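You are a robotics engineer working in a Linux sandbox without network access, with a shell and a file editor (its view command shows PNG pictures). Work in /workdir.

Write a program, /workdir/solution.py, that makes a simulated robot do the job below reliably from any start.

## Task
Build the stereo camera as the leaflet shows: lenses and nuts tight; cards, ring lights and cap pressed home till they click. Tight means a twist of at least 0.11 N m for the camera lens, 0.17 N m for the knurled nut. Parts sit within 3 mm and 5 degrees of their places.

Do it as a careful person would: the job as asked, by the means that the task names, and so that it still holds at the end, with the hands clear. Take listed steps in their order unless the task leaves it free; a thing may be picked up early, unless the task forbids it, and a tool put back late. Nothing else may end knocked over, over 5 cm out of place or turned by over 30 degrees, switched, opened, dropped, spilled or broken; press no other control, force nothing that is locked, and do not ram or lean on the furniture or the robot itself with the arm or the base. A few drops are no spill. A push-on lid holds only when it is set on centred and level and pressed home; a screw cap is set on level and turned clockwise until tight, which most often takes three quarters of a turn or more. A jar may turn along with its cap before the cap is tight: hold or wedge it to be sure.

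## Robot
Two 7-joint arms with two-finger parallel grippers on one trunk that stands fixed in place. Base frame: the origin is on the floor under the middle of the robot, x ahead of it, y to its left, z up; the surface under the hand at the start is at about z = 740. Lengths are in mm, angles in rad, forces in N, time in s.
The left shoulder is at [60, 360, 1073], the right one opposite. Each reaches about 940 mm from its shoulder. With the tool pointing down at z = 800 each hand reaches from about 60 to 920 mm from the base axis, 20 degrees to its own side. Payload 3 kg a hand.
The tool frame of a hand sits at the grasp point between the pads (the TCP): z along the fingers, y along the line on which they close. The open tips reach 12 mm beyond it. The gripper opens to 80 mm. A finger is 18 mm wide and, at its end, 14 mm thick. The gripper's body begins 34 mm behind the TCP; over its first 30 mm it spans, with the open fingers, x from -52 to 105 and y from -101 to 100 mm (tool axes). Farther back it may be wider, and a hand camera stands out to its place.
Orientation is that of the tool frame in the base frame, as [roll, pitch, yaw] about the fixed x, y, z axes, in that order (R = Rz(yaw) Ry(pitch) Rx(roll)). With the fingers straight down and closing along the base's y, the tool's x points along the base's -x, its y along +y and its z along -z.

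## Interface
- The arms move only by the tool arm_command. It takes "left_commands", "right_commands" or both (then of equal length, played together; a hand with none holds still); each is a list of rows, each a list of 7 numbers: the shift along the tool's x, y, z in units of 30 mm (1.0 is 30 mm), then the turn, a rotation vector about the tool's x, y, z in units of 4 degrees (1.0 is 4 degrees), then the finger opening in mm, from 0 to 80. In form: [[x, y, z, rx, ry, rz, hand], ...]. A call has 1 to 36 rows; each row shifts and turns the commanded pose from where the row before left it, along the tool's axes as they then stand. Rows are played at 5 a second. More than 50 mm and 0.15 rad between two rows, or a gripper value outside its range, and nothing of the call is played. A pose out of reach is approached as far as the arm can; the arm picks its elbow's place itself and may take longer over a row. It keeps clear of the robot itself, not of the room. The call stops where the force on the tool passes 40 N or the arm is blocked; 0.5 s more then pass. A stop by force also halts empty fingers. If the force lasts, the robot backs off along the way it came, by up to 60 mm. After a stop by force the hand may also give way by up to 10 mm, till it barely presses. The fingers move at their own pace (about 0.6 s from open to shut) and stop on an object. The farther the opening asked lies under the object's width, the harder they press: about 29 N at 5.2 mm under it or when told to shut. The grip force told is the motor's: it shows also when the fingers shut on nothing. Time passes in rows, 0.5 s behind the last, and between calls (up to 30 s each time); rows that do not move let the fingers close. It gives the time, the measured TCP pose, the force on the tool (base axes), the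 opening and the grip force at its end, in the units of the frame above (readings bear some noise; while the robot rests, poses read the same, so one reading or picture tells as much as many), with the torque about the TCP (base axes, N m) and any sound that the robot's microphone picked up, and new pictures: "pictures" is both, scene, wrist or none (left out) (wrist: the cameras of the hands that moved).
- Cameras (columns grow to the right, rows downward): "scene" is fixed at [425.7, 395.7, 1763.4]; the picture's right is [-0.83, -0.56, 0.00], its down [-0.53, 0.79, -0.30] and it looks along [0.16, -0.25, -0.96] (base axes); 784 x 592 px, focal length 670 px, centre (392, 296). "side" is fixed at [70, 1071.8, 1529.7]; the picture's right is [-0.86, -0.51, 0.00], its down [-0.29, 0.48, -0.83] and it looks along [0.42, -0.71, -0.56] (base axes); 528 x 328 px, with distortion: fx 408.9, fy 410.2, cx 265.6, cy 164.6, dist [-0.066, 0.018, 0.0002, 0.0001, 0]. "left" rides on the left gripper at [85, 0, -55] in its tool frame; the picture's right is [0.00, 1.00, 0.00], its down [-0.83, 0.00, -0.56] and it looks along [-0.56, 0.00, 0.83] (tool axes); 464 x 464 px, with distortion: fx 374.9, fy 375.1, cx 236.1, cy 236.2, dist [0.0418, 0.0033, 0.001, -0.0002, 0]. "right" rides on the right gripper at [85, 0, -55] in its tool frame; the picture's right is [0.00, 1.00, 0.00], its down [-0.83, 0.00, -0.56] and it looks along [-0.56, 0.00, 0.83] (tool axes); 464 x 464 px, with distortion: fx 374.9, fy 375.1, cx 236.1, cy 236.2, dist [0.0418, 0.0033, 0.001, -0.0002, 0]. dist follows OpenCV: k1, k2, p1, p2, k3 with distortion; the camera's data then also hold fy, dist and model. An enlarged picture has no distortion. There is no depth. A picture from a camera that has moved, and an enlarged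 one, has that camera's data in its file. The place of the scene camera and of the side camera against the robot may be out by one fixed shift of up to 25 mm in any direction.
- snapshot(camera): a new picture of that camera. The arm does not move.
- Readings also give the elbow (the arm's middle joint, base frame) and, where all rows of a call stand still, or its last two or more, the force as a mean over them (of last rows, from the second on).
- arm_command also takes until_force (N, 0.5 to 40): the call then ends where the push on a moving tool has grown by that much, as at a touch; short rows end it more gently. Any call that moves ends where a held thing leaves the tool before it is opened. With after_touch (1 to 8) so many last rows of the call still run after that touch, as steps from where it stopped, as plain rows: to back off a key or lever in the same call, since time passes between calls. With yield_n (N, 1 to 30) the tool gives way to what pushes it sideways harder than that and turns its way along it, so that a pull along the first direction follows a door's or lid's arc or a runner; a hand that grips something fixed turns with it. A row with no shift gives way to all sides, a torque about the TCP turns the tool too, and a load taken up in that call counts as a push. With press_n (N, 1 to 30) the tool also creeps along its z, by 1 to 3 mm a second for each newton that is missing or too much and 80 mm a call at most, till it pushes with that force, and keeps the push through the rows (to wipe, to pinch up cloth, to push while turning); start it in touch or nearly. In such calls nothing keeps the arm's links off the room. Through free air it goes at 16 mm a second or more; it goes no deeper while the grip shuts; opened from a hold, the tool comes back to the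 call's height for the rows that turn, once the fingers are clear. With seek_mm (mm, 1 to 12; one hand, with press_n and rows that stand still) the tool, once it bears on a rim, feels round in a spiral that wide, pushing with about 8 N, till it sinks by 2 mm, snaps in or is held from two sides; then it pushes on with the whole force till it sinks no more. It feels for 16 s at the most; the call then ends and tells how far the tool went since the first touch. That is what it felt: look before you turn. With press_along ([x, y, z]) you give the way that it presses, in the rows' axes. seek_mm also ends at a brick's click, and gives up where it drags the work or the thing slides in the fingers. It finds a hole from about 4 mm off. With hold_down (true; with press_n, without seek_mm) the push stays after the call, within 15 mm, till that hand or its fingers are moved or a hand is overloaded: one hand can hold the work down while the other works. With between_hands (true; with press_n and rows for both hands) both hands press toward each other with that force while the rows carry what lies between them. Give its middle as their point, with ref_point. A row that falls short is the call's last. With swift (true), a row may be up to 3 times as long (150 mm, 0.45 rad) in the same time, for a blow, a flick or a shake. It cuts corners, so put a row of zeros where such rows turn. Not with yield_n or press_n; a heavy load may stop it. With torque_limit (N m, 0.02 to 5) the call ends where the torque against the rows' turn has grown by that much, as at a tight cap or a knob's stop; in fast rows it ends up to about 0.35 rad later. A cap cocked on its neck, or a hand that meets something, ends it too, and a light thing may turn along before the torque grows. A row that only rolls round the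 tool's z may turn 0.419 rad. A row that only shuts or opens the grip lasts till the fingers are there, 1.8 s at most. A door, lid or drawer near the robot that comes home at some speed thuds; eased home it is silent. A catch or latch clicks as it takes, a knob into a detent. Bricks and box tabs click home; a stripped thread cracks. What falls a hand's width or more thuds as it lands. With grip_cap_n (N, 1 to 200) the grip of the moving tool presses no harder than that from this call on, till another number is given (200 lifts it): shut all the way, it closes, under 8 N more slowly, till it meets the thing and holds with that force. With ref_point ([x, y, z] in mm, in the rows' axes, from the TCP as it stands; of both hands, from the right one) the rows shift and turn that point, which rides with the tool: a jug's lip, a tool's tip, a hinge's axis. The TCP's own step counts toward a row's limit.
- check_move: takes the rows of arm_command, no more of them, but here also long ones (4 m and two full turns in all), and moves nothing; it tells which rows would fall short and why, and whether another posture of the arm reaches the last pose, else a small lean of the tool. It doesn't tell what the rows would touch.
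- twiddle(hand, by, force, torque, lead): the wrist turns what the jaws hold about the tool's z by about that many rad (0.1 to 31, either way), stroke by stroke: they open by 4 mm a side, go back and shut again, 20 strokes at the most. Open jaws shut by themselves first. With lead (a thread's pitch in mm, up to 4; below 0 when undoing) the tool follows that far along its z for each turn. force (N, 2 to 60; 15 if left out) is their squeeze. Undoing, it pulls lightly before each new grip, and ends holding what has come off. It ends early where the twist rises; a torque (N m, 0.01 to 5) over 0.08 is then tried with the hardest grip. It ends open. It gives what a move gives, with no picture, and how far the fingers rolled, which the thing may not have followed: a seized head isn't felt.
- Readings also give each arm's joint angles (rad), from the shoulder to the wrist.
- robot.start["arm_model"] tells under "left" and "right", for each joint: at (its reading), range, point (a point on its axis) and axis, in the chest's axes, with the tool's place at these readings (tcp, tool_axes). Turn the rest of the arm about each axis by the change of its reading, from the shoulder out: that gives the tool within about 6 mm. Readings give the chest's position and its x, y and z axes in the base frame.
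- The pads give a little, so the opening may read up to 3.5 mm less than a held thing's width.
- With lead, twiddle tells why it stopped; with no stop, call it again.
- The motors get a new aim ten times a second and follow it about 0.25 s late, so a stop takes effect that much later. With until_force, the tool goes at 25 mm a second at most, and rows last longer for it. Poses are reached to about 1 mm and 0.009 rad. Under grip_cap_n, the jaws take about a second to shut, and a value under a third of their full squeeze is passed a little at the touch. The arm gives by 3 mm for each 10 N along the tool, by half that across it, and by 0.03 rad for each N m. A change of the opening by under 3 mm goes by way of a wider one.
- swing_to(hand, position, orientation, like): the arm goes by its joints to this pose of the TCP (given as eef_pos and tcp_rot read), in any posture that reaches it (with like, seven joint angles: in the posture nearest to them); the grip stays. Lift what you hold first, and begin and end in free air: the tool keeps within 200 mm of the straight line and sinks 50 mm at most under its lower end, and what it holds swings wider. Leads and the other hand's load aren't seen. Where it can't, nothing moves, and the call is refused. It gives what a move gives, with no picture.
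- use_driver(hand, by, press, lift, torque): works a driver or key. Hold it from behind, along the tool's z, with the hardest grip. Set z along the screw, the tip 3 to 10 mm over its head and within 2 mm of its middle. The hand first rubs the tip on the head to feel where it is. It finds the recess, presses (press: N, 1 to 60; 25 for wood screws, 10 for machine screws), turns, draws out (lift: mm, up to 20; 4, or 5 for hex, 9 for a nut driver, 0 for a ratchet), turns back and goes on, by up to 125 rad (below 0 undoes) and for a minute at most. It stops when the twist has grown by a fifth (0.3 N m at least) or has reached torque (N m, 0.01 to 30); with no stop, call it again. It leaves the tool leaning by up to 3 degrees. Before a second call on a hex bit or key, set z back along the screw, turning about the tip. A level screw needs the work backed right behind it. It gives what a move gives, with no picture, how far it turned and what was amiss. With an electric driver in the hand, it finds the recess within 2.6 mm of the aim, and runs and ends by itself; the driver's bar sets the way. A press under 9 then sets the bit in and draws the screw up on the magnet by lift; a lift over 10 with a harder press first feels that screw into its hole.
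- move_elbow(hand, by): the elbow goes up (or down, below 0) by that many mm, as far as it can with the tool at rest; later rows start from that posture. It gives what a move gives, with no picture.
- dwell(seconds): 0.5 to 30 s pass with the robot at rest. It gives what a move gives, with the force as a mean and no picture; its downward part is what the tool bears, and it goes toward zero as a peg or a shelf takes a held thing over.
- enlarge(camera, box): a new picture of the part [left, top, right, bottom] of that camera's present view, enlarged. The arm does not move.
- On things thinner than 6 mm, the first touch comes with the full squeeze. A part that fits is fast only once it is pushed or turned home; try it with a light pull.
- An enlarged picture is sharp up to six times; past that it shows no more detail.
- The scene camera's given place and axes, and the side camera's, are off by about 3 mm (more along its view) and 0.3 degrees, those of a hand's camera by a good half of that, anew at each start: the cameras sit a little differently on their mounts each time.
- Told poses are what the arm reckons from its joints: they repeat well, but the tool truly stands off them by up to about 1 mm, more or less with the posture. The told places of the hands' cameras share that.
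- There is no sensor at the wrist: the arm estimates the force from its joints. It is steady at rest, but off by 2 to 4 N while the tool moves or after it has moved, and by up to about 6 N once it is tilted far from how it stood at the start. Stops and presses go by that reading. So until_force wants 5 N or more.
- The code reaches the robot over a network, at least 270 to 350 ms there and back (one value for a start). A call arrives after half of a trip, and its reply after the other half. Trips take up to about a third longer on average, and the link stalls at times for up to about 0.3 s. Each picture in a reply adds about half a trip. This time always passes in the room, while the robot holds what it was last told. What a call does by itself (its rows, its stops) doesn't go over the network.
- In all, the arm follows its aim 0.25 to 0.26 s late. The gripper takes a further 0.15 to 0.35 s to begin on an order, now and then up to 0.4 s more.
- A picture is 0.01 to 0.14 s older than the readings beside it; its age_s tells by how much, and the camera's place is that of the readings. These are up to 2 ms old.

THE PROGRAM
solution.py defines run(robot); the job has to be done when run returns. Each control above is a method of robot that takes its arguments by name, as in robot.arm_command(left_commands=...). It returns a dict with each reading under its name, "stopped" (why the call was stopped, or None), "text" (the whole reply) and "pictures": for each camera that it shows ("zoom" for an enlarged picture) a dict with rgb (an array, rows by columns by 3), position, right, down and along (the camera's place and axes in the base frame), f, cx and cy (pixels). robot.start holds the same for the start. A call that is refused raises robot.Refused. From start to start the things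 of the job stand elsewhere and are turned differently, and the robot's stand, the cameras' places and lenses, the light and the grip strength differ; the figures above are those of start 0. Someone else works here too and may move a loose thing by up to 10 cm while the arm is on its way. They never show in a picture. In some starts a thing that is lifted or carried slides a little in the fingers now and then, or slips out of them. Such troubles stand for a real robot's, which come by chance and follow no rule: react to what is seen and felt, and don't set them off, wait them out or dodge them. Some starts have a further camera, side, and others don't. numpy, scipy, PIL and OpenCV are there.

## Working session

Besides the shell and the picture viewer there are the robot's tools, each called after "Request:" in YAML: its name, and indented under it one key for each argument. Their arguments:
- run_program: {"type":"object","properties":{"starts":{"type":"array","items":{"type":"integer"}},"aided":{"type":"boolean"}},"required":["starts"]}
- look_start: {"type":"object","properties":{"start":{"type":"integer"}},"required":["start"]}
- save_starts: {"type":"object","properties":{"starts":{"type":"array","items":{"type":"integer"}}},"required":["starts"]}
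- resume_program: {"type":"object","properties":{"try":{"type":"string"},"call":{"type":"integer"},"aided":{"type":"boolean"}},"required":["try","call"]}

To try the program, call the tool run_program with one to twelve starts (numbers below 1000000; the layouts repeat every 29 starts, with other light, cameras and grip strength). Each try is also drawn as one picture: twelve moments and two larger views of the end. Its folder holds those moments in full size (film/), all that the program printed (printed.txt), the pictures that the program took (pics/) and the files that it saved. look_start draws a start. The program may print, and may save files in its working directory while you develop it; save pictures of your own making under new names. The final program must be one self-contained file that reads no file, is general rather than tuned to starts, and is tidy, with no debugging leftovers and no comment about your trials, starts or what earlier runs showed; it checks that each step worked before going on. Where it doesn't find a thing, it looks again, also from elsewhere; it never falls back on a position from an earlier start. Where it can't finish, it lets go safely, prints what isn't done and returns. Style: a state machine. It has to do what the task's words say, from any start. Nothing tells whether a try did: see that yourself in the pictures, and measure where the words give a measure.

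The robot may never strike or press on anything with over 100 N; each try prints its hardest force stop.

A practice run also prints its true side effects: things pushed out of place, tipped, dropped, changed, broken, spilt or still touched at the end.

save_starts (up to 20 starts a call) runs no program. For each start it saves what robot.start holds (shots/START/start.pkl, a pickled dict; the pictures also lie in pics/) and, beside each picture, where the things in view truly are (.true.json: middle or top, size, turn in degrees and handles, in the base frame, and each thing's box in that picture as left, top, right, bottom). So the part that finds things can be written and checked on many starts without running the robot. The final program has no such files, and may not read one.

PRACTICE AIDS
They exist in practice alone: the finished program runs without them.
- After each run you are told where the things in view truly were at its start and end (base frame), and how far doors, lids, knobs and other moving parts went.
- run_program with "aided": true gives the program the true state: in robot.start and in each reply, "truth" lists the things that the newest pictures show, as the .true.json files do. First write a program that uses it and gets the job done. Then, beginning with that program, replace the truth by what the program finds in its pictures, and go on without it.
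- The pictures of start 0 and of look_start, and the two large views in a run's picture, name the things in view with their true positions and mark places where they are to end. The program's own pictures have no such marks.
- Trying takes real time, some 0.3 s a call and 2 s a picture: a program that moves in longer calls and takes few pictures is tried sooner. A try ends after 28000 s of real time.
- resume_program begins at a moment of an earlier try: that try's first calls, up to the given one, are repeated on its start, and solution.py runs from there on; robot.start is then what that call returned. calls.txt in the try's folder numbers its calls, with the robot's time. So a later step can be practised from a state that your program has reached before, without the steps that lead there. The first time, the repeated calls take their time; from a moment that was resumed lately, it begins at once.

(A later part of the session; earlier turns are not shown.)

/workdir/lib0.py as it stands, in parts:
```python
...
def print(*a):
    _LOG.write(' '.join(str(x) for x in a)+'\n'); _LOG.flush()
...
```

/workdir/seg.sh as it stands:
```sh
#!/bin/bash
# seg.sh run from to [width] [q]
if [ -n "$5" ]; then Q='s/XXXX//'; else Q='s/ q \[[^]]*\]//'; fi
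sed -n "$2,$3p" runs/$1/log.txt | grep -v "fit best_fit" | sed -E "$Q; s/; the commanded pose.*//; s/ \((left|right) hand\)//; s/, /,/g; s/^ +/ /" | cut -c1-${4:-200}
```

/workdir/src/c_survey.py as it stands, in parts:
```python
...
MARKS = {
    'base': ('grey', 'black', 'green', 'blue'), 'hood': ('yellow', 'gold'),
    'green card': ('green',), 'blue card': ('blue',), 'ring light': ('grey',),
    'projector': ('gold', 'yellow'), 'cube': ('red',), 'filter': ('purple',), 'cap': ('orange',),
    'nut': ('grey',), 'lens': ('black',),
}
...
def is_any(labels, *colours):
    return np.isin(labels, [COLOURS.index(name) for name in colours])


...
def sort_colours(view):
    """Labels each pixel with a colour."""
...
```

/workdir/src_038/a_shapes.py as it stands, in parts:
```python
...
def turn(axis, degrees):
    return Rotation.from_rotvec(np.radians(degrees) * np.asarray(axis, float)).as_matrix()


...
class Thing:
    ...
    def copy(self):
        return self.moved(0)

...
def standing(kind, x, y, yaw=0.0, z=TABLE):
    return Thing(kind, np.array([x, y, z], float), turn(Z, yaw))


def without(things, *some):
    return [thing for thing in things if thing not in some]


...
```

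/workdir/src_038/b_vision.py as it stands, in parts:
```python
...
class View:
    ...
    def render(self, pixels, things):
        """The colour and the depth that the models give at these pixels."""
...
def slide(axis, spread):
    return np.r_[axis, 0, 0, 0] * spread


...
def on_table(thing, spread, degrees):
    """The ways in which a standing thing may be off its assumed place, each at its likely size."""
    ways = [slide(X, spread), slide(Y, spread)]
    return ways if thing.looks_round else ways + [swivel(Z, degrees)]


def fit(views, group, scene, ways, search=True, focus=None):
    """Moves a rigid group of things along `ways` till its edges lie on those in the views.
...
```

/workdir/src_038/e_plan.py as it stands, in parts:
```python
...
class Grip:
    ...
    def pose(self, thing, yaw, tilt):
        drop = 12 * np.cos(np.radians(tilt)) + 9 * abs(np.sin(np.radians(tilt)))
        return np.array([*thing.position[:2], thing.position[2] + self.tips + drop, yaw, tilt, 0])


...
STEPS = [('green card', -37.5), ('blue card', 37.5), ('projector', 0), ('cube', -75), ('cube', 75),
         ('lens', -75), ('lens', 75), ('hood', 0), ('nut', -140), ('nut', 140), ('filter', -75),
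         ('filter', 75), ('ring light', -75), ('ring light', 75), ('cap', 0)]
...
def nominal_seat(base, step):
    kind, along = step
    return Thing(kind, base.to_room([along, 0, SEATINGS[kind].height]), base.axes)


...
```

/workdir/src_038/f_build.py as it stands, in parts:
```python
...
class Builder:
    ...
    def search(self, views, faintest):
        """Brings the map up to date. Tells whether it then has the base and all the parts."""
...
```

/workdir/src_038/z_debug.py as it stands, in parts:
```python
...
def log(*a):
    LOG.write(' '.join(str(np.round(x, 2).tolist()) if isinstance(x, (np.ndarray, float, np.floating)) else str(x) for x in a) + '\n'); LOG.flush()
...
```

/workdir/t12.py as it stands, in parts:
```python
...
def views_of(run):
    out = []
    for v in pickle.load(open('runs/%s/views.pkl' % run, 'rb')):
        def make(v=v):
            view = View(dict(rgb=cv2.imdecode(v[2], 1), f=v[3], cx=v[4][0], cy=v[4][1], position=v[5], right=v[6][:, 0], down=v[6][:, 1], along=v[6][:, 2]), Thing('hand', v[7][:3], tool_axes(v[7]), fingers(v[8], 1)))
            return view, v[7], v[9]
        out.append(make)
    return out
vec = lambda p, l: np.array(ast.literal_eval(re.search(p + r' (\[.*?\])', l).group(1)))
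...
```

```bash
cd /workdir; export OMP_NUM_THREADS=1; sed -n "/^SHAPES\|^MODELS\|^SOLIDS/,/^}/p" src/a_shapes.py; sed -n '/^class View/,/^class Edges/p' src/b_vision.py; cat > t40.py <<'EOF'
from t12 import *
import glob
rows=[]
for f in sorted(glob.glob('runs/03[6-9]_*/log.txt')):
    run=f.split('/')[1]; L=open(f).read().split('\n'); V=None
    for i,l in enumerate(L):
        if l.startswith('   plan'): plan=l
        m=re.match(r'      fit best_fit (hood) 1 ',l)
        if m and L[i-1].startswith('   look') and m.group(1) in plan and any(x.startswith('== carry') for x in L[i-5:i]):
            V=V or views_of(run); view,pose,_=V[int(L[i-1].split()[1])]()
            at=vec(' at',l); yaw=float(re.search(r'\] (\S+) *$',l).group(1))
            out=[]; labels=sort_colours(view)
            pixels=np.dstack(np.meshgrid(*[np.arange(4,460,8)]*2)).reshape(-1,2)
            seen=is_any(labels[pixels[:,1],pixels[:,0]],*MARKS['hood'])
            for off in (0,-95,-75,-55,-30,30,55,75,95):
                t=standing(m.group(1),*(at[:2]+(turn(Z,yaw)@X)[:2]*off),yaw,at[2])
                c=view.render(pixels,[t])[0]
                out.append(((is_any(c,'yellow')!=seen)&~is_any(c,'hand')).mean())
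            print(run,m.group(1),plan.split()[3],plan.split()[4],round(pose[4]),np.round(out,2))
EOF
python t40.py | awk 'NR%2==0 || /143/'
```

```text
SHAPES = {
    'base': [block('grey', 320, 74.6, 0, 12), block('black', 31.8, 42, 12, 22, hole=(25, 35)),
             block('green', 11.4, 34.5, 12, 22, -37.5), block('blue', 11.4, 34.5, 12, 22, 37.5),
             *(block('black', 37.8, 37.8, 12, 22, x, hole=(31, 31)) for x in (-75, 75)),
             *(tube('grey', 6, 12, 24.5, x) for x in (-140, 140))],
    'stud': [tube('grey', 6, 0, 7.5)],      # as much of it as stands above the hood's flange
    'holder': [block('slate', 110, 50, 0, 5),
               *(block('slate', 12.5, 34.5, 5, 15, x) for x in (-30, 30))],
    'green card': card('green'),
    'blue card': card('blue'),
    'projector': [block('gold', 23.4, 33.8, 0, 45.6), tube('black', 17.6, 45.6, 61.8),
                  tube('wine', 12, 61, 61.9)],
    'cube': [block('red', 29.6, 29.6, 0, 31), tube('grey', 28, 31, 37.6, bore=21),
             tube('red', 21, 31, 37.5, bore=20.8)],
    'lens': [tube('grey', 20, 0, 5.2), tube('black', 29.5, 5.2, 31.2),
             tube('white', 29.6, 24.8, 27.2), tube('navy', 21.6, 30, 31.3)],
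    'hood': [block('yellow', 310, 41, 0, 5), block('yellow', 210, 54, 0, 74, hole=(204, 48)),
             block('black', 204, 48, 5, 70),
             *window(0, 90, 13, 20), tube('yellow', 20, 78, 84, 0, 13),
             *window(-75, 60, 23.5, 42), tube('yellow', 42, 78, 84, -75, 35),
             *window(75, 60, 23.5, 42), tube('yellow', 42, 78, 84, 75, 35)],
    'nut': [tube('grey', 15.5, 0, 4), tube('grey', 24.4, 4, 16), tube('black', 6.5, -0.1, 16.1)],
    'filter': [tube('purple', 33.3, 0, 14.2, bore=26.5), tube('smoke', 26.5, 0.1, 14.1)],
    'ring light': [tube('white', 54, 0, 17.8, bore=27.4), tube('black', 27.4, 17, 17.7),
                   tube('slate', 42.4, -0.1, 1)],
    'cap': [tube('orange', 29.6, 0, 14.9), tube('rust', 23, -0.1, 1)],
}
class View:
    """A picture without distortion, and where it was taken from."""

    def __init__(self, picture, hand=None, mount=np.zeros(6)):
        self.rgb = np.ascontiguousarray(picture['rgb'], np.uint8)
        self.tones = log_colour(cv2.GaussianBlur(self.rgb.astype(np.float32), (0, 0), 0.8))
        self.focal = float(picture['f'])
        self.centre = np.array([picture['cx'], picture['cy']], float)
        self.eye = np.array(picture['position'], float)
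        self.axes = np.array([picture['right'], picture['down'], picture['along']], float).T
        self.hand = hand
        self.remount(mount)

    def remount(self, error):
        """Corrects the camera's place by a shift and a turn in its own axes."""
        self.eye = self.eye + self.axes @ error[:3]
        self.axes = self.axes @ Rotation.from_rotvec(error[3:]).as_matrix()

    def project(self, points):
        own = (points - self.eye) @ self.axes
        depth = np.maximum(own[..., 2], 1e-3)
        return self.centre + self.focal * own[..., :2] / depth[..., None], depth

    def rays(self, pixels):
        flat = (np.atleast_2d(pixels) - self.centre) / self.focal
        return np.c_[flat, np.ones(len(flat))] @ self.axes.T + 1e-9

    def on_level(self, pixels, z):
        rays = self.rays(pixels)
        return self.eye + rays * ((z - self.eye[2]) / np.minimum(rays[:, 2:], -1e-3))

    def inside(self, pixels, border=0.0):
        size = np.array(self.rgb.shape[1::-1])
        return ((pixels >= border) & (pixels <= size - 1 - border)).all(-1)

    def render(self, pixels, things):
        """The colour and the depth that the models give at these pixels."""
        rays = self.rays(pixels)
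        depth = np.where(rays[:, 2] < 0, (TABLE - self.eye[2]) / rays[:, 2], 1e6)
        colour = np.zeros(len(rays), int)
        for thing in things + ([self.hand] if self.hand else []):
            eye, own = thing.to_own(self.eye), rays @ thing.axes
            near = np.flatnonzero((thing.bounds.hit(eye, own) < depth)
                                  | (thing.bounds.distance(eye[None]) < 0))
            for solid in thing.solids if len(near) else ():
                hit = solid.hit(eye, own[near])
                front = hit < depth[near]
                depth[near[front]] = hit[front]
                colour[near[front]] = COLOURS.index(solid.colour)
        return colour, depth


class Edges:
036_start108 hood step 53.8 0 [0.03 0.48 0.49 0.42 0.26 0.14 0.15 0.1  0.16]
036_start109 hood step 53.8 0 [0.02 0.45 0.47 0.39 0.25 0.14 0.15 0.1  0.16]
036_start110 hood step 53.8 0 [0.04 0.15 0.08 0.14 0.13 0.23 0.38 0.48 0.47]
036_start111 hood step 53.8 0 [0.02 0.16 0.1  0.15 0.14 0.28 0.43 0.5  0.49]
036_start112 hood step 53.8 0 [0.02 0.14 0.08 0.12 0.12 0.22 0.37 0.45 0.44]
036_start113 hood step 53.8 0 [0.02 0.47 0.48 0.38 0.22 0.12 0.14 0.07 0.15]
036_start115 hood step 53.8 0 [0.02 0.16 0.1  0.15 0.14 0.26 0.41 0.49 0.47]
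036_start117 hood step 53.8 0 [0.03 0.48 0.49 0.4  0.24 0.13 0.14 0.08 0.15]
036_start118 hood step 53.8 0 [0.02 0.45 0.47 0.39 0.26 0.13 0.14 0.1  0.15]
037_start119 hood step 53.8 0 [0.03 0.46 0.48 0.39 0.23 0.12 0.13 0.08 0.15]
037_start120 hood step 53.8 0 [0.03 0.46 0.48 0.4  0.25 0.13 0.14 0.09 0.15]
037_start121 hood step 53.8 0 [0.02 0.44 0.45 0.39 0.26 0.12 0.13 0.09 0.14]
037_start123 hood relocate 21.8 -10 [0.01 0.12 0.09 0.05 0.03 0.04 0.1  0.18 0.26]
037_start124 hood step 53.8 0 [0.03 0.45 0.47 0.39 0.24 0.13 0.14 0.09 0.15]
037_start125 hood step 53.8 0 [0.02 0.45 0.46 0.38 0.24 0.13 0.14 0.09 0.15]
037_start126 hood step 53.8 1 [0.02 0.45 0.47 0.38 0.25 0.13 0.15 0.09 0.16]
037_start127 hood step 53.8 1 [0.03 0.48 0.49 0.4  0.25 0.14 0.15 0.08 0.16]
037_start128 hood step 53.8 0 [0.03 0.44 0.46 0.39 0.25 0.13 0.14 0.1  0.15]
037_start129 hood step 53.8 1 [0.02 0.43 0.45 0.38 0.25 0.13 0.14 0.1  0.15]
038_start131 hood relocate 21.8 -26 [0.03 0.18 0.13 0.07 0.04 0.04 0.07 0.16 0.24]
038_start132 hood relocate 21.8 -10 [0.02 0.22 0.15 0.08 0.05 0.01 0.02 0.04 0.07]
038_start133 hood relocate 53.8 0 [0.02 0.16 0.1  0.14 0.13 0.23 0.36 0.45 0.43]
038_start134 hood relocate 53.8 0 [0.01 0.47 0.48 0.4  0.25 0.14 0.16 0.1  0.17]
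038_start135 hood step 53.8 0 [0.02 0.47 0.48 0.41 0.27 0.16 0.17 0.11 0.18]
038_start136 hood step 53.8 0 [0.02 0.16 0.09 0.15 0.13 0.23 0.37 0.45 0.44]
038_start137 hood step 53.8 0 [0.03 0.47 0.48 0.41 0.28 0.13 0.14 0.1  0.15]
038_start138 hood step 53.8 0 [0.02 0.47 0.48 0.41 0.28 0.15 0.16 0.11 0.17]
038_start139 hood step 53.8 0 [0.03 0.15 0.08 0.14 0.13 0.23 0.38 0.47 0.46]
038_start140 hood step 53.8 0 [0.03 0.45 0.47 0.4  0.26 0.13 0.14 0.1  0.15]
038_start141 hood step 53.8 0 [0.02 0.46 0.47 0.38 0.23 0.14 0.15 0.09 0.16]
038_start142 hood step 53.8 0 [0.03 0.46 0.48 0.4  0.24 0.13 0.14 0.09 0.15]
039_start143 hood step 53.8 0 [0.38 0.21 0.13 0.02 0.29 0.3  0.31 0.35 0.28]
039_start143 hood step 53.8 1 [0.39 0.26 0.18 0.1  0.27 0.27 0.29 0.33 0.3 ]
039_start143 hood relocate 21.8 -10 [0.01 0.12 0.09 0.06 0.03 0.05 0.09 0.16 0.24]
039_start143 hood step 53.8 0 [0.02 0.48 0.49 0.41 0.27 0.16 0.17 0.11 0.18]
039_start143 hood step 53.8 -1 [0.14 0.52 0.54 0.5  0.41 0.3  0.3  0.25 0.31]
039_start143 hood step 53.8 18 [0.02 0.32 0.31 0.31 0.2  0.1  0.11 0.08 0.13]
039_start143 hood step 53.8 18 [0.07 0.29 0.28 0.29 0.21 0.12 0.14 0.1  0.15]
039_start143 hood step 53.8 18 [0.02 0.12 0.08 0.1  0.09 0.19 0.28 0.29 0.3 ]
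039_start143 hood step 53.8 18 [0.09 0.18 0.15 0.17 0.16 0.24 0.32 0.33 0.32]
039_start143 hood step 53.8 0 [0.02 0.15 0.1  0.14 0.13 0.24 0.37 0.45 0.44]
039_start146 hood step 53.8 0 [0.02 0.46 0.47 0.38 0.22 0.12 0.14 0.08 0.15]
039_start148 hood relocate 21.8 -10 [0.01 0.22 0.15 0.08 0.04 0.03 0.07 0.12 0.16]
039_start149 hood relocate 21.8 -18 [0.02 0.23 0.14 0.07 0.03 0.03 0.08 0.12 0.17]
039_start150 hood relocate 21.8 -18 [0.02 0.24 0.15 0.08 0.03 0.04 0.09 0.14 0.19]
039_start151 hood step 53.8 10 [0.02 0.32 0.33 0.3  0.21 0.1  0.11 0.08 0.13]
039_start152 hood step 53.8 0 [0.02 0.17 0.1  0.15 0.15 0.26 0.41 0.49 0.47]
039_start154 hood relocate 21.8 -10 [0.02 0.2  0.14 0.06 0.03 0.03 0.07 0.14 0.19]
039_start167 hood relocate 53.8 0 [0.02 0.46 0.48 0.4  0.25 0.14 0.15 0.1  0.17]
```

```bash
cd /workdir; export OMP_NUM_THREADS=1; grep -n -A22 "^STEPS" src/a_shapes.py src/e_plan.py | head -40; cat > t41.py <<'EOF'
from t12 import *
import glob
for f in sorted(glob.glob('runs/03[6-9]_*/log.txt')):
    run=f.split('/')[1]; L=open(f).read().split('\n'); V=None
    for i,l in enumerate(L):
        if l.startswith('== sight'):
            j=next((j for j in range(i,i+12) if L[j].startswith('   look')),None)
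            k=next((k for k in range(i,i+16) if 'fit locate_assembly base' in L[k]),None)
            if j is None or k is None: continue
            V=V or views_of(run); view,pose,_=V[int(L[j].split()[1])]()
            at=vec(' at',L[k]); yaw=float(re.search(r'\] (\S+) *$',L[k]).group(1))
            base=standing('base',*at[:2],yaw,at[2]); parts=[nominal_seat(base,s) for s in STEPS[:7]]
            out=[]
            for p in parts:
                s,n=fit([view],[p.copy()],[base]+without(parts,p),on_table(p,1,1)+[slide(Z,1)],False); out.append('%.2f/%3d'%(s,n))
            print(run,round(pose[4]),*out)
EOF
python t41.py
```

```text
src/e_plan.py:75:STEPS = [('green card', -37.5), ('blue card', 37.5), ('projector', 0), ('cube', -75), ('cube', 75),
src/e_plan.py-76-         ('lens', -75), ('lens', 75), ('hood', 0), ('nut', -140), ('nut', 140), ('filter', -75),
src/e_plan.py-77-         ('filter', 75), ('ring light', -75), ('ring light', 75), ('cap', 0)]
src/e_plan.py-78-
src/e_plan.py-79-
src/e_plan.py-80-def skin(solids, step):
src/e_plan.py-81-    """Points spread over the faces of some blocks."""
src/e_plan.py-82-    points = []
src/e_plan.py-83-    for solid in solids:
src/e_plan.py-84-        ticks = [np.linspace(-1, 1, int(2 * half / step) + 2) for half in solid.half]
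src/e_plan.py-85-        grid = np.array(list(product(*ticks)))
src/e_plan.py-86-        points.append(solid.centre + grid[np.abs(grid).max(1) == 1] * solid.half)
src/e_plan.py-87-    return np.vstack(points)
src/e_plan.py-88-
src/e_plan.py-89-
src/e_plan.py-90-BODY_POINTS = skin(HAND_BODY, 20.0)
src/e_plan.py-91-WRIST_POINTS = 62 * spread_directions(50)
src/e_plan.py-92-WRIST_SWEEP = skin([block('hand', 240, 240, -141, -140)], 40.0)     # if it may hang to either side
src/e_plan.py-93-
src/e_plan.py-94-
src/e_plan.py-95-@lru_cache(None)
src/e_plan.py-96-def finger_points(opening):
src/e_plan.py-97-    return skin(fingers(min(opening, 80)), 9.0)
036_start108 0 0.73/209 0.94/181 0.87/169 0.00/  4 0.78/ 69 0.86/ 92 0.91/180
036_start109 0 0.94/187 0.70/209 0.86/170 0.81/ 70 0.00/  6 0.94/180 0.81/ 82
036_start110 0 0.63/205 0.91/189 0.85/171 0.00/  6 0.75/ 69 0.93/ 70 0.93/180
036_start111 0 0.74/212 0.94/183 0.88/168 0.00/  3 0.76/ 66 0.82/ 92 0.92/180
036_start111 0 0.87/178 0.77/211 0.86/170 0.76/ 63 0.00/  3 0.82/178 0.72/ 92
036_start112 0 0.54/205 0.87/192 0.87/171 0.00/  7 0.82/ 68 0.77/ 65 0.93/180
036_start113 0 0.58/205 0.91/191 0.87/170 0.00/  7 0.80/ 71 0.81/ 73 0.93/180
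036_start114 0 0.51/205 0.85/188 0.87/172 0.00/  6 0.78/ 71 0.82/ 65 0.93/180
036_start115 0 0.94/183 0.61/209 0.85/172 0.87/ 50 0.00/  5 0.78/179 0.68/ 86
036_start116 0 0.94/187 0.75/213 0.88/171 0.77/ 71 0.00/  5 0.85/181 0.84/ 80
036_start117 0 0.63/206 0.90/182 0.86/171 0.00/  4 0.78/ 68 0.83/ 84 0.88/180
036_start118 0 0.75/211 0.97/183 0.87/173 0.00/  4 0.75/ 69 0.85/ 89 0.94/180
037_start119 0 0.76/209 0.96/184 0.89/171 0.00/  4 0.80/ 68 0.92/ 85 0.90/180
037_start120 0 0.67/207 0.98/187 0.90/169 0.00/  6 0.81/ 69 0.90/ 83 0.96/180
037_start121 0 0.78/187 0.62/211 0.76/170 0.73/ 69 0.00/  6 0.84/180 0.83/ 92
037_start122 18 0.29/183 0.91/214 0.78/189 0.61/ 28 0.75/ 70 0.58/128 0.84/177
037_start123 0 0.82/184 0.69/213 0.80/173 0.86/ 64 0.00/  4 0.78/179 0.74/ 90
037_start124 0 0.77/212 0.98/187 0.91/170 0.00/  4 0.79/ 68 0.93/ 91 0.89/180
037_start125 0 0.61/209 0.95/187 0.90/172 0.00/  4 0.81/ 69 0.84/ 79 0.96/180
037_start126 0 0.61/205 0.95/187 0.87/170 0.00/  4 0.79/ 68 0.87/ 84 0.91/180
037_start127 0 0.63/205 0.95/185 0.88/172 0.00/  6 0.81/ 69 0.82/ 78 0.91/180
037_start128 0 0.53/208 0.84/187 0.84/171 0.00/  6 0.80/ 69 0.85/ 88 0.94/180
037_start129 0 0.69/210 0.95/188 0.89/172 0.00/  3 0.79/ 70 0.92/ 89 0.94/180
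037_start130 0 0.88/183 0.66/212 0.81/171 0.74/ 68 0.00/  6 0.91/179 0.82/ 92
038_start131 0 0.96/187 0.83/213 0.88/170 0.82/ 71 0.00/  6 0.94/180 0.84/ 87
038_start132 0 0.51/207 0.86/189 0.85/172 0.00/  6 0.80/ 70 0.82/ 77 0.92/180
038_start133 0 0.77/187 0.47/207 0.77/172 0.79/ 62 0.00/  6 0.72/180 0.78/ 76
038_start134 0 0.84/184 0.71/209 0.76/170 0.73/ 63 0.00/  5 0.68/180 0.78/ 87
038_start135 0 0.97/183 0.84/211 0.90/170 0.81/ 70 0.00/  5 0.94/179 0.90/ 87
038_start136 0 0.75/191 0.50/205 0.72/172 0.77/ 66 0.00/  6 0.76/180 0.75/ 71
038_start137 0 0.69/213 0.89/183 0.83/173 0.00/  4 0.71/ 69 0.82/ 97 0.88/180
038_start138 0 0.89/184 0.63/209 0.82/172 0.70/ 68 0.00/  6 0.91/180 0.75/ 86
038_start139 0 0.61/205 0.94/192 0.88/171 0.00/  6 0.78/ 69 0.92/ 65 0.94/180
038_start140 0 0.64/215 0.80/179 0.79/173 0.00/  2 0.72/ 62 0.74/ 96 0.89/180
038_start141 0 0.63/205 0.96/189 0.88/171 0.00/  6 0.80/ 70 0.82/ 71 0.93/180
038_start142 0 0.68/207 0.99/187 0.89/171 0.00/  6 0.81/ 68 0.87/ 77 0.94/180
039_start143 0 0.58/211 0.98/187 0.88/171 0.00/  6 0.82/ 71 0.86/ 84 0.95/180
039_start143 0 0.93/179 0.71/213 0.82/171 0.84/ 50 0.00/  2 0.79/178 0.08/ 88
039_start143 18 0.57/183 0.56/212 0.84/188 0.70/ 32 0.08/ 61 0.77/134 0.08/174
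039_start143 18 0.90/215 0.34/167 0.88/188 0.86/ 55 0.14/ 32 0.69/175 0.11/130
039_start143 0 0.60/209 0.52/187 0.90/170 0.00/  6 0.02/ 69 0.90/ 77 0.02/180
039_start144 0 0.95/184 0.72/215 0.87/169 0.91/ 50 0.00/  3 0.80/179 0.71/ 86
039_start146 0 0.63/205 0.92/188 0.89/172 0.00/  7 0.79/ 71 0.87/ 72 0.91/180
039_start147 10 0.37/205 0.74/211 0.80/180 0.75/ 22 0.72/ 68 0.76/131 0.90/150
039_start148 0 0.54/207 0.89/185 0.82/171 0.00/  6 0.79/ 69 0.84/ 77 0.88/180
039_start149 0 0.70/205 0.94/190 0.87/171 0.00/  7 0.80/ 70 0.88/ 72 0.95/180
039_start150 0 0.97/179 0.80/213 0.87/170 0.80/ 68 0.00/  2 0.93/179 0.93/ 94
039_start151 10 0.26/205 0.82/213 0.79/182 0.51/ 24 0.78/ 68 0.60/129 0.70/178
039_start152 0 0.77/184 0.59/211 0.74/172 0.83/ 68 0.00/  6 0.76/179 0.72/ 85
039_start153 0 0.62/205 0.79/191 0.85/171 0.00/  6 0.69/ 69 0.85/ 71 0.87/180
039_start154 0 0.68/207 0.96/187 0.89/173 0.00/  6 0.81/ 70 0.82/ 83 0.95/180
039_start167 0 0.97/187 0.73/207 0.89/169 0.78/ 70 0.00/  6 0.96/179 0.85/ 83
039_start167 0 0.98/186 0.72/206 0.89/168 0.81/ 69 0.00/  6 0.97/179 0.86/ 86
```

```bash
cd /workdir; grep -n -E "^(!!|end|   (plan|identify|likeliest))" runs/039_start151/log.txt | cut -c1-200 | head -50
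```

```text
33:   plan left base relocate 74.8 [716.44, 169.63, 756.0, 2.24, 0.0, 0.0] -> [580.0, 160.0, 756.0, -57.76, 0.0, 0.0] cost 22.39 cpu 9.73
44:!! carry Setback the base has left the fingers 
66:   plan left base relocate 74.8 [715.33, 169.55, 756.0, 1.86, 0.0, 0.0] -> [580.0, 160.0, 756.0, -58.14, 0.0, 0.0] cost 22.32 cpu 9.71
94:   plan left green card step 9.7 [723.38, 359.42, 784.0, 2.66, 0.0, 0.0] -> [599.92, 128.01, 791.0, -148.1, 0.0, 0.0] cost 0.43 cpu 0.28
133:   plan left blue card step 9.7 [723.37, 418.67, 784.0, 0.67, 0.0, 0.0] -> [560.47, 191.73, 791.0, -148.13, 0.0, 0.0] cost 0.42 cpu 0.18
172:   plan left projector step 33.8 [640.07, 344.22, 777.0, -25.52, 0.0, 0.0] -> [580.27, 158.88, 788.98, -58.0, 0.0, 0.0] cost 0.1 cpu 0.17
210:   plan left cube step 29.7 [598.36, 446.99, 765.0, -43.72, 0.0, 0.0] -> [619.62, 95.87, 777.22, -58.14, 0.0, 0.0] cost 0.07 cpu 0.2
248:   plan left cube step 29.7 [511.68, 406.8, 765.0, -26.53, 0.0, 0.0] -> [540.92, 222.56, 777.02, -58.11, 0.0, 0.0] cost 0.05 cpu 0.19
259:!! carry Setback the cube has left the fingers 
291:   identify cube sure 0.81 [544.44, 464.3, 754.8] lean 90 guess [536.34, 457.95, 758.8] 
293:   plan left cube tumble 29.4 [547.07, 470.02, 767.94, 65.38, 56.0, 0.0] -> [564.0, 408.0, 765.1, 5.38, -34.0, 0.0] cost 25.57 cpu 0.1
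309:!! set_down Setback the cube does not go in 
318:!! set_down Setback the cube does not go in 
327:!! set_down Setback the cube does not go in 
371:   identify cube sure 0.81 [544.86, 463.18, 754.8] lean 90 guess [544.62, 464.77, 754.8] 
373:   plan left cube tumble 29.4 [551.85, 477.97, 756.05, 64.71, 51.0, 0.0] -> [596.0, 408.0, 775.16, 4.71, -39.0, 0.0] cost 26.46 cpu 0.1
389:!! set_down Setback the cube does not go in 
398:!! set_down Setback the cube does not go in 
407:!! set_down Setback the cube does not go in 
451:   identify cube sure 0.79 [545.28, 462.41, 754.8] lean 90 guess [544.94, 463.52, 754.8] 
453:   plan left cube tumble 29.4 [548.09, 468.05, 767.94, 63.53, 56.0, -0.0] -> [548.09, 468.05, 765.1, -86.47, -34.0, 0.0] cost 25.56 cpu 0.11
478:   identify cube sure 0.80 [549.0, 454.44, 758.8] lean 0 guess [548.89, 454.94, 758.8] 
480:   plan left cube step 29.7 [549.0, 454.44, 765.0, 3.31, 0.0, 0.0] -> [540.89, 222.18, 777.02, -58.1, 0.0, 0.0] cost 0.13 cpu 0.22
491:!! carry Setback the cube has left the fingers 
525:   identify cube sure 0.82 [574.46, 398.09, 758.8] lean 0 guess [574.52, 397.31, 758.8] 
527:   plan left cube step 29.7 [574.46, 398.09, 765.0, -14.92, 0.0, 0.0] -> [541.04, 222.39, 777.02, -58.1, 0.0, 0.0] cost 0.1 cpu 0.21
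565:   plan left lens step 29.2 [550.94, -68.13, 772.5, -90.0, 0.0, 0.0] -> [619.95, 95.46, 817.74, -33.11, 0.0, 0.0] cost 0.16 cpu 0.34
609:   plan right lens step 29.2 [549.62, -284.86, 772.5, 60.0, 0.0, 0.0] -> [540.7, 222.9, 817.75, 131.78, 0.0, 0.0] cost 0.17 cpu 0.21
654:   plan right hood step 53.8 [817.34, -91.56, 806.38, -80.83, 10.0, 0.0] -> [580.35, 158.35, 818.27, 121.66, 10.0, 0.0] cost 3.61 cpu 0.16
692:   plan left nut relocate 24.2 [581.0, 505.13, 754.5, -30.0, 0.0, 0.0] -> [580.0, -8.0, 754.5, -70.0, 0.0, 0.0] cost 17.37 cpu 1.11
718:   plan right nut step 24.2 [579.63, -8.15, 757.23, 39.89, -26.0, 0.0] -> [654.59, 38.64, 774.44, 159.71, -26.0, 0.0] cost 9.34 cpu 0.35
728:!! grasp Setback the fingers did not get hold of the nut 
760:   identify nut sure 0.00 [634.55, -61.63, 773.31] lean 90 guess [579.92, -8.35, 748.0] 
761:!! examine Setback the nut is not where it was thought to be 
794:   identify nut sure 0.82 [505.1, 45.08, 748.1] lean 0 guess [504.8, 43.72, 748.0] 
796:   plan right nut step 24.2 [505.1, 45.08, 757.33, 63.57, -26.0, 0.0] -> [654.61, 39.88, 774.44, 159.81, -26.0, 0.0] cost 9.52 cpu 0.31
890:   plan left nut step 24.2 [671.43, 273.39, 757.23, -90.0, -26.0, 0.0] -> [509.52, 278.88, 773.94, -20.87, -26.0, 0.0] cost 8.73 cpu 0.15
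954:   plan left filter step 33.1 [489.08, 5.13, 758.5, -90.0, 0.0, 0.0] -> [620.02, 92.96, 848.56, -74.13, 0.0, 0.0] cost 0.03 cpu 0.21
990:   plan right filter step 33.1 [615.36, -168.45, 758.5, 60.0, 0.0, 0.0] -> [543.41, 221.91, 848.54, 90.56, 0.0, 0.0] cost 0.03 cpu 0.1
1027:   plan right ring light step 53.4 [705.16, -332.19, 755.5, 45.0, 0.0, 0.0] -> [620.37, 91.73, 845.72, 90.84, 0.0, 0.0] cost 0.03 cpu 0.15
1066:   plan right ring light step 53.4 [629.65, -67.1, 755.5, 75.0, 0.0, 0.0] -> [543.44, 220.82, 845.56, 90.75, 0.0, 0.0] cost 0.02 cpu 0.08
1106:   plan right cap step 29.0 [478.0, -165.88, 756.38, 90.0, 10.0, 0.0] -> [582.28, 155.81, 846.55, 105.85, 10.0, 0.0] cost 0.64 cpu 0.1
1147:end 1480.3 15
```

```bash
cd /workdir; ./seg.sh 039_start151 293 350 220 | grep -v "^ *look"; ./seg.sh 039_start151 373 400 220 | grep -v "^ *look"; ./seg.sh 039_start151 453 472 220 q| grep -v "^ *look"
```

```text
 plan left cube tumble 29.4 [547.07,470.02,767.94,65.38,56.0,0.0] -> [564.0,408.0,765.1,5.38,-34.0,0.0] cost 25.57 cpu 0.1
== approach 287.5 4
 . 150 293.8 l 16  [548.7,470.8,849.9] F [-1.9,0.0,0.6] Tz 0.09 w 42.2 0.0 
 fit approach cube 1 score 0.79 n 151 moved [0.11,0.5,0.0] [-0.0,0.0,-0.25] at [536.72,447.71,754.8] 111.4 
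== grasp 293.8 4
 . 154 297.1 l 4  [547.9,471.1,790.4] F [-2.0,0.1,1.2] Tz 0.05 w 42.2 0.0 
 . 155 299.3 l 6 {'until': 10} [547.7,471.3,767.9] F [-0.6,0.2,0.8] Tz -0.13 w 42.2 0.1 
 . 156 301.0 l 2 {'grip_': 200} [547.5,471.0,768.1] F [-0.5,0.4,0.3] Tz -0.01 w 29.4 39.8 
== carry 301.0 4
 . 157 306.5 l 23  [564.4,409.1,857.4] F [0.0,-0.7,1.3] Tz 0.17 w 29.4 40.2 
== set_down 306.5 4
 . 158 308.4 l 4  [564.7,409.0,801.6] F [-0.9,-0.7,2.2] Tz 0.1 w 29.4 40.2 ['left hand out of reach,approached as far as the arm can: row 4 (row 4: joint 6 at its end (1 is at the shoulder); short by 12.0 mm and 0.0 rad)
 . 159 309.7 l 6 {'until': 9} [565.2,408.7,797.4] F [-1.1,0.2,2.1] Tz 0.12 w 29.4 39.9 ['left hand out of reach,approached as far as the arm can: row 2 (row 2: joint 6 at its end (1 is at the shoulder); short by 6.0 mm a
 . 160 312.0 l 7 {'until': 6} [566.0,408.4,790.3] F [0.1,0.3,2.7] Tz -0.01 w 29.4 39.9 
 . 161 313.1 l 1 {'until': 12} [566.1,408.6,788.2] F [0.3,0.9,3.0] Tz 0.06 w 29.4 40.4 
!! set_down Setback the cube does not go in 
== recover 313.1 4
== carry 313.1 4
 . 162 315.6 l 8  [563.8,407.5,857.3] F [0.4,0.3,0.7] Tz 0.07 w 29.4 40.2 
== set_down 315.6 4
 . 163 317.3 l 4  [564.5,407.6,799.1] F [-0.8,0.5,2.2] Tz 0.16 w 29.4 40.1 ['left hand out of reach,approached as far as the arm can: row 4 (row 4: joint 6 at its end (1 is at the shoulder); short by 11.0 mm and 0.0 rad)
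 . 164 318.5 l 6 {'until': 9} [564.3,407.8,795.3] F [-0.3,0.1,1.8] Tz 0.06 w 29.4 40.3 ['left hand out of reach,approached as far as the arm can: row 2 (row 2: joint 6 at its end (1 is at the shoulder); short by 5.0 mm a
 . 165 320.8 l 7 {'until': 6} [565.9,408.2,787.8] F [-0.2,-0.7,2.7] Tz 0.01 w 29.4 39.9 
 . 166 321.9 l 1 {'until': 12} [566.0,408.1,786.7] F [0.2,-1.0,2.1] Tz -0.02 w 29.4 39.5 
!! set_down Setback the cube does not go in 
== recover 321.9 4
== carry 321.9 4
 . 167 324.5 l 8  [563.4,407.5,856.8] F [0.2,0.5,1.1] Tz -0.01 w 29.4 39.8 
== set_down 324.5 4
 . 168 326.3 l 4  [564.3,408.2,799.5] F [0.1,0.8,0.8] Tz 0.07 w 29.4 40.0 ['left hand out of reach,approached as far as the arm can: row 4 (row 4: joint 6 at its end (1 is at the shoulder); short by 11.0 mm and 0.0 rad)'
 . 169 327.7 l 6 {'until': 9} [564.5,408.3,795.1] F [0.1,-0.4,1.7] Tz 0.1 w 29.4 40.2 ['left hand out of reach,approached as far as the arm can: row 2 (row 2: joint 6 at its end (1 is at the shoulder); short by 5.0 mm an
 . 170 330.0 l 7 {'until': 6} [565.8,407.8,788.9] F [-0.3,0.9,1.4] Tz 0.03 w 29.4 40.4 
 . 171 331.1 l 1 {'until': 12} [565.6,408.0,787.7] F [-0.9,0.7,1.6] Tz -0.06 w 29.4 40.3 
!! set_down Setback the cube does not go in 
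== recover 331.1 4
 STALE
== carry 331.1 4
 . 172 336.6 l 23  [546.8,470.6,859.6] F [-0.5,0.2,-0.5] Tz -0.03 w 29.4 40.0 
 STALE
== set_down 336.6 4
 . 173 338.3 l 4  [546.9,470.5,791.4] F [-0.7,0.6,0.9] Tz 0.04 w 29.4 40.6 
 . 174 339.9 l 4 {'until': 9} [546.9,470.1,773.6] F [-0.1,1.2,1.4] Tz -0.05 w 29.4 40.0 
 . 175 342.2 l 7 {'until': 6} [547.4,470.6,768.5] F [-0.8,1.4,1.7] Tz -0.01 w 29.4 40.0 ["stopped in row 6: force
 STALE
== put_down 342.2 4
 . 176 345.7 l 10  [547.1,470.5,849.2] F [-0.8,1.2,0.3] Tz -0.05 w 37.4 0.0 
 STALE
== choose 345.7 4
 STALE
== survey 345.7 4
 . 177 348.0 l 6  [619.5,481.1,1150.7] F [-1.5,-0.4,0.4] Tz -0.21 w 37.4 0.1 
 . 179 350.7 l 5  [740.4,300.8,1100.2] F [-0.3,0.2,-1.2] Tz -0.08 w 37.4 0.1 
 . 181 353.1 l 4  [621.5,180.9,1150.7] F [-1.2,0.1,0.3] Tz -0.32 w 37.4 0.1 
 . 183 356.2 l 8  [418.1,569.7,1039.7] F [0.1,-0.9,0.6] Tz 0.01 w 37.4 0.0 
 plan left cube tumble 29.4 [551.85,477.97,756.05,64.71,51.0,0.0] -> [596.0,408.0,775.16,4.71,-39.0,0.0] cost 26.46 cpu 0.1
== approach 377.1 4
 . 197 383.3 l 16  [552.4,477.8,847.7] F [-0.5,-0.4,1.7] Tz -0.12 w 42.2 0.1 
 fit approach cube 1 score 0.77 n 143 moved [0.05,0.36,0.0] [0.0,0.0,-0.11] at [536.88,446.54,754.8] 133.3 
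== grasp 383.3 4
 . 201 386.4 l 4  [552.5,478.5,789.4] F [-0.7,1.0,1.7] Tz -0.02 w 42.2 0.0 
 . 202 388.9 l 8 {'until': 10} [552.9,478.5,756.1] F [-1.3,0.4,2.2] Tz 0.17 w 42.2 0.0 
 . 203 390.7 l 2 {'grip_': 200} [553.0,478.4,756.3] F [-1.3,0.3,2.0] Tz 0.11 w 29.4 40.3 
== carry 390.7 4
 . 204 396.2 l 23  [597.0,408.5,867.3] F [0.0,-0.1,2.1] Tz 0.14 w 29.4 39.9 
== set_down 396.2 4
 . 205 397.9 l 4  [597.1,408.2,837.9] F [0.2,-0.2,1.3] Tz 0.07 w 29.4 40.1 ['left hand out of reach,approached as far as the arm can: row 3 (row 3: joint 6 at its end (1 is at the shoulder); short by 16.0 mm and 0.0 rad)
 . 206 399.2 l 12 {'until': 9} [597.6,408.1,833.2] F [0.0,-0.6,2.3] Tz 0.02 w 29.4 40.2 ['left hand out of reach,approached as far as the arm can: row 2 (row 2: joint 6 at its end (1 is at the shoulder); short by 4.0 mm 
 . 207 401.5 l 7 {'until': 6} [596.8,408.6,824.6] F [-0.8,0.3,1.9] Tz 0.05 w 29.4 40.5 
 . 208 402.6 l 1 {'until': 12} [596.9,408.6,824.8] F [-1.0,0.4,1.8] Tz 0.01 w 29.4 39.7 
!! set_down Setback the cube does not go in 
== recover 402.6 4
== carry 402.6 4
 . 209 405.0 l 7  [596.4,407.3,867.6] F [-0.8,1.8,1.1] Tz -0.14 w 29.4 40.2 
== set_down 405.0 4
 . 210 406.5 l 4  [596.9,407.4,832.3] F [-0.4,0.6,1.6] Tz 0.02 w 29.4 39.8 ['left hand out of reach,approached as far as the arm can: row 3 (row 3: joint 6 at its end (1 is at the shoulder); short by 10.0 mm and 0.0 rad)
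 . 211 407.8 l 11 {'until': 9} [597.7,407.7,826.5] F [-0.8,1.6,1.5] Tz -0.04 w 29.4 40.1 ['left hand out of reach,approached as far as the arm can: row 2 (row 2: joint 6 at its end (1 is at the shoulder); short by 3.0 mm
 . 212 410.1 l 7 {'until': 6} [597.8,408.1,820.4] F [-0.7,0.6,2.5] Tz 0.0 w 29.4 40.0 
 . 213 411.2 l 1 {'until': 12} [598.0,408.2,818.6] F [-1.6,-0.1,2.5] Tz 0.05 w 29.4 40.5 
!! set_down Setback the cube does not go in 
== recover 411.2 4
== carry 411.2 4
 plan left cube tumble 29.4 [548.09,468.05,767.94,63.53,56.0,-0.0] -> [548.09,468.05,765.1,-86.47,-34.0,0.0] cost 25.56 cpu 0.11
== approach 463.7 4
 . 244 470.4 l 16  [547.9,467.9,849.0] F [-1.2,-0.2,2.3] Tz -0.01 w 42.2 0.2 q [-0.3,0.7,-0.1,1.8,0.6,1.6,0.4] 
 fit approach cube 1 score 0.79 n 149 moved [-0.11,0.29,0.0] [-0.0,0.0,0.05] at [536.79,445.87,754.8] -26.4 
== grasp 470.4 4
 . 248 473.6 l 4  [547.9,468.5,788.7] F [-1.2,0.2,2.2] Tz -0.03 w 42.2 0.0 q [-0.3,0.8,-0.1,1.7,0.6,1.5,0.3] 
 . 249 475.7 l 6 {'until': 10} [548.1,467.8,767.6] F [-0.2,0.7,1.9] Tz -0.16 w 42.2 0.1 q [-0.3,0.8,-0.1,1.7,0.6,1.5,0.3] 
 . 250 477.3 l 2 {'grip_': 200} [548.1,467.8,767.7] F [-0.1,0.7,2.1] Tz -0.07 w 29.4 40.4 q [-0.3,0.8,-0.1,1.7,0.6,1.5,0.3] 
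== carry 477.3 4
 . 251 484.0 l 29  [547.3,468.0,788.6] F [-0.9,0.0,1.2] Tz -0.06 w 29.4 40.0 q [-1.0,0.6,0.6,2.2,0.4,0.7,-2.3] 
== set_down 484.0 4
 . 252 485.3 l 2  [547.3,468.0,788.7] F [-0.3,0.4,0.8] Tz -0.08 w 29.4 40.7 q [-1.0,0.6,0.6,2.2,0.4,0.7,-2.3] 
 . 253 487.0 l 4 {'until': 9} [548.4,468.2,771.0] F [-1.6,0.0,2.4] Tz -0.06 w 29.4 40.2 q [-1.0,0.6,0.6,2.2,0.4,0.6,-2.3] 
 . 254 489.1 l 7 {'until': 6} [547.2,467.9,764.8] F [-0.7,0.3,1.8] Tz 0.06 w 29.4 40.1 q [-1.0,0.7,0.6,2.2,0.4,0.6,-2.3] ["stopped in row 6: force
== put_down 489.1 4
 . 255 492.2 l 10  [547.9,467.7,852.4] F [-0.7,0.5,0.1] Tz -0.08 w 37.8 0.1 q [-1.0,0.4,0.7,2.3,0.4,0.8,-2.2] 
== choose 492.2 4
== examine 492.2 4
 . 256 496.4 l 16  [549.9,454.4,845.0] F [-1.1,0.8,1.9] Tz -0.12 w 37.8 0.0 q [0.7,0.4,-0.8,2.4,0.6,0.6,1.3] 
```

```bash
cd /workdir; cat src/d_arm.py
```

```text
# ---------------------------------------------------------------------------------------------
# The arms
# ---------------------------------------------------------------------------------------------
# A pose is [x, y, z, yaw, tilt, roll]. At zero angles the fingers point down and close along y,
# with the camera on the robot's side. A tilt above zero raises the camera.

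# Paces, in mm and degrees a row.
SWIFT, STEADY, LADEN, GUARDED, CREEP = (70, 16), (45, 8), (34, 8), (5, 4), (2, 1.5)
STROKE = (30, 21)
UPPER_ARM, FOREARM, FULL_STRETCH = 326.5, 392.5, 719.0
FREE_AIR = 1040                 # a height at which an arm may swing about
WOUND = 1.5                     # rad; joints turned further than this may run into their ends
MISHAPS = ('left the tool', 'passed its limit', 'blocked')


class Setback(Exception):
    """A step did not go as planned."""


class OutOfReach(Setback):
    """An arm did not get to where it was sent."""


def tool_axes(poses):
    angles = np.asarray(poses)[..., [3, 5, 4]] + [0, 0, 180]
    return Rotation.from_euler('ZXY', angles, degrees=True).as_matrix()


def pose_from(position, axes, near_yaw):
    yaw, roll, tilt = Rotation.from_matrix(axes).as_euler('ZXY', degrees=True)
    return np.r_[position, near_yaw + wrap(yaw - near_yaw), wrap(tilt - 180), roll]


def at_height(pose, z):
    return np.r_[pose[:2], z, pose[3:]]


def screwed(pose, degrees):
    """The pose after a clockwise turn about the vertical through the TCP."""
    return pose - degrees * np.eye(6)[3]


def in_tool(thing, pose):
    axes = tool_axes(pose)
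    return thing.placed((thing.position - pose[:3]) @ axes, axes.T @ thing.axes)


def in_room(load, pose):
    axes = tool_axes(pose)
    return load.placed(pose[:3] + axes @ load.position, axes @ load.axes)


def turned_about(pose, centre, degrees):
    """The pose after a turn about the vertical through `centre`."""
    place = centre[:2] + turn(Z, degrees)[:2, :2] @ (pose[:2] - centre[:2])
    return np.r_[place, pose[2], pose[3] + degrees, pose[4:]]


class Arm:
    """One arm: collects rows, plays them, and keeps track of its pose and of what it holds."""

    def __init__(self, robot, side):
        self.robot, self.side, self.reply = robot, side, robot.start
        self.sign = 1 if side == 'left' else -1
        self.shoulder = np.array(robot.start['chest position']) + [60, 360 * self.sign, 0]
        self.twist_range = (-164 - 45 * self.sign, 164 - 45 * self.sign)
        self.rows, self.opening, self.clicked = [], 80.0, False
        self.mount, self.load = None, None
        self.take_bearings()

    def take_bearings(self):
        """Reads the pose afresh, counting the turns of the wrist from its last joint."""
        twist = self.sign * np.degrees(self.reading('joint angles')[6])
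        self.pose = np.array([0, 0, 0, self.bearing(self.reading('eef_pos')) + twist, 0, 0])
        self.pose = self.measured

    def reading(self, name):
        return np.array(self.reply[f'{self.side}_{name}'], float)

    def grips(self, width):
        return abs(self.reading('grip_width') - width) < 2.5 and self.reading('grip_force') > 3

    @property
    def had_mishap(self):
        return any(words in (self.reply.get('stopped') or '') for words in MISHAPS)

    @property
    def measured(self):
        axes = Rotation.from_euler('xyz', self.reading('tcp_rot')).as_matrix()
        return pose_from(self.reading('eef_pos'), axes, self.pose[3])

    @property
    def held(self):
        return in_room(self.load, self.measured)

    def pose_for(self, target, near):
        """The pose, close to `near`, that has the load upright at a target."""
        axes = tool_axes(near)
        axes = Rotation.from_rotvec(np.cross(axes @ self.load.axes[:, 2], Z)).as_matrix() @ axes
        if target.kind in SYMMETRY:
            yaw = self.load.placed(target.position, axes @ self.load.axes).yaw
            axes = turn(Z, wrap(target.yaw - yaw, min(SYMMETRY[target.kind], 180))) @ axes
        return pose_from(target.position - axes @ self.load.position, axes, near[3])

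    def bearing(self, points):
        off = points[..., :2] - self.shoulder[:2]
        return np.degrees(np.arctan2(off[..., 1], off[..., 0]))

    def posture(self, poses):
        """For each pose: the stretch of the arm, the twist of its wrist, the wrist's place."""
        axes = tool_axes(poses)
        flange = poses[:, :3] - 207 * axes[:, :, 2] - self.shoulder

        def outward(forearm):
            return unit(forearm - axes[:, :, 2] * (forearm * axes[:, :, 2]).sum(1, keepdims=True))

        wrist = flange - 88 * outward(flange)
        stretch, along = np.linalg.norm(wrist, axis=1), unit(wrist)
        bend = (stretch ** 2 + FOREARM ** 2 - UPPER_ARM ** 2) / (2 * stretch * FOREARM)
        bend = bend.clip(-1, 1)
        away = outward(along * bend[:, None]
                       - unit(Z - along * along[:, 2:]) * np.sqrt(1 - bend ** 2)[:, None])
        own, rough = np.einsum('ni,nij->nj', away, axes), poses[:, 3] - self.bearing(poses)
        twist = rough + wrap(np.degrees(np.arctan2(-own[:, 1], -own[:, 0])) - rough)
        return stretch, twist, self.shoulder + flange - 88 * away

    def drawn_in(self, poses):
        """The poses, those out of reach moved toward the shoulder."""
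        poses = np.array(poses, float)
        for _ in range(4):
            excess = np.maximum(self.posture(poses)[0] - (FULL_STRETCH - 4), 0)
            poses[:, :2] -= unit(poses[:, :2] - self.shoulder[:2]) * excess[:, None]
        return poses

    def to(self, goal, pace=STEADY):
        """Adds the rows that lead to a pose."""
        change = goal - self.pose
        count = max(np.linalg.norm(change[:3]) / pace[0], np.linalg.norm(change[3:]) / pace[1], 1)
        for pose in np.linspace(self.pose, goal, int(np.ceil(count - 1e-6)) + 1)[1:]:
            axes = tool_axes(self.pose)
            rotation = Rotation.from_matrix(axes.T @ tool_axes(pose)).as_rotvec(degrees=True)
            self.rows.append([*((pose - self.pose)[:3] @ axes / 30).tolist(),
                              *(rotation / 4).tolist(), self.opening])
            self.pose = pose
        return self

    def to_height(self, z, pace=STEADY):
        return self.to(at_height(self.pose, z), pace)

    def to_over(self, goal, height):
        """Moves level till it is over a pose, then down to `height` above it."""
        self.to(at_height(goal, self.pose[2]))
        self.to_height(min(self.pose[2], goal[2] + height), (25, 2)).play()

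    def wait(self, count=1):
        self.rows += [[0.0] * 6 + [self.opening]] * count
        return self

    def grip(self, opening):
        self.opening = float(np.clip(opening, 0, 80))
        return self.wait()

    def play(self, **options):
        """Plays the rows collected. Only a move that feels its way may stop early."""
        rows, self.rows = self.rows, []
        if 'press_n' in options:
            options['press_along'] = (-Z @ tool_axes(self.measured)).tolist()
        for first in range(0, len(rows), 36):
            self.reply = self.robot.arm_command(
                **{f'{self.side}_commands': rows[first:first + 36]}, **options)
            self.clicked |= any(line.startswith('heard') and ('snap' in line or 'click' in line)
                                for line in self.reply['text'].splitlines())
            if self.reply['stopped']:
                break
        feels = bool(options.keys() & {'until_force', 'press_n', 'torque_limit'})
        stopped, measured = self.reply['stopped'], self.measured
        if stopped or 'seek_mm' in options:
            self.pose = measured
        elif 'press_n' in options:
            self.pose[2] = measured[2] - 0.3 * options['press_n']
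        elif not feels:
            slack = np.array([0.8, 0.8, 0.8, 0.5, 0.5, 0.5])
            self.pose = measured + np.clip(self.pose - measured, -slack, slack)
        if self.load and (self.reading('grip_width') < 4 or self.reading('grip_force') < 3):
            raise Setback(f'the {self.load.kind} has left the fingers')
        if stopped and (not feels or self.had_mishap):
            raise Setback(f'the {self.side} arm was {stopped.split(";")[0]}')
        return bool(stopped)

    def twiddle(self, **options):
        """Turns what stands between the fingers. Tells whether it reached the torque asked for."""
        self.reply = self.robot.twiddle(hand=self.side, **options)
        self.opening = float(self.reading('grip_width'))
        self.take_bearings()
        return 'torque asked' in (self.reply['stopped'] or '')

    @property
    def winding(self):
        """How far the joints that turn about the arm's length are from their middle."""
        return np.abs(self.reading('joint angles')[[0, 2, 4]])

    def unwind(self, pose):
        """Rises into free air and swings over a pose, in the posture that the arm began with."""
        self.to_height(max(self.pose[2], FREE_AIR), LADEN).play()
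        pose = self.drawn_in([at_height(pose, FREE_AIR)])[0]
        self.reply = self.robot.swing_to(
            hand=self.side, position=pose[:3].tolist(),
            orientation=Rotation.from_matrix(tool_axes(pose)).as_euler('xyz').tolist(),
            like=list(self.robot.start[f'{self.side}_joint angles']))
        self.take_bearings()

    def reaches(self, poses):
        """Asks the robot whether the arm could go through these poses from where it stands."""
        start = self.pose
        for pose in poses:
            self.to(pose, (200, 30))
        rows, self.rows, self.pose = self.rows[:36], [], start
        reply = self.robot.check_move(**{f'{self.side}_commands': rows})
        return 'would fall short' not in reply['text']

    def look(self):
        """A new picture of the hand's camera."""
        width = self.robot.start['pictures'][self.side]['rgb'].shape[1]
        picture = self.robot.enlarge(camera=self.side, box=[0, 0, width, width])['pictures']['zoom']
        pose, opening = self.measured, float(self.reading('grip_width'))
        hand = Thing('hand', pose[:3], tool_axes(pose), fingers(opening, 1))
        return View(picture, hand, np.zeros(6) if self.mount is None else self.mount)
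```

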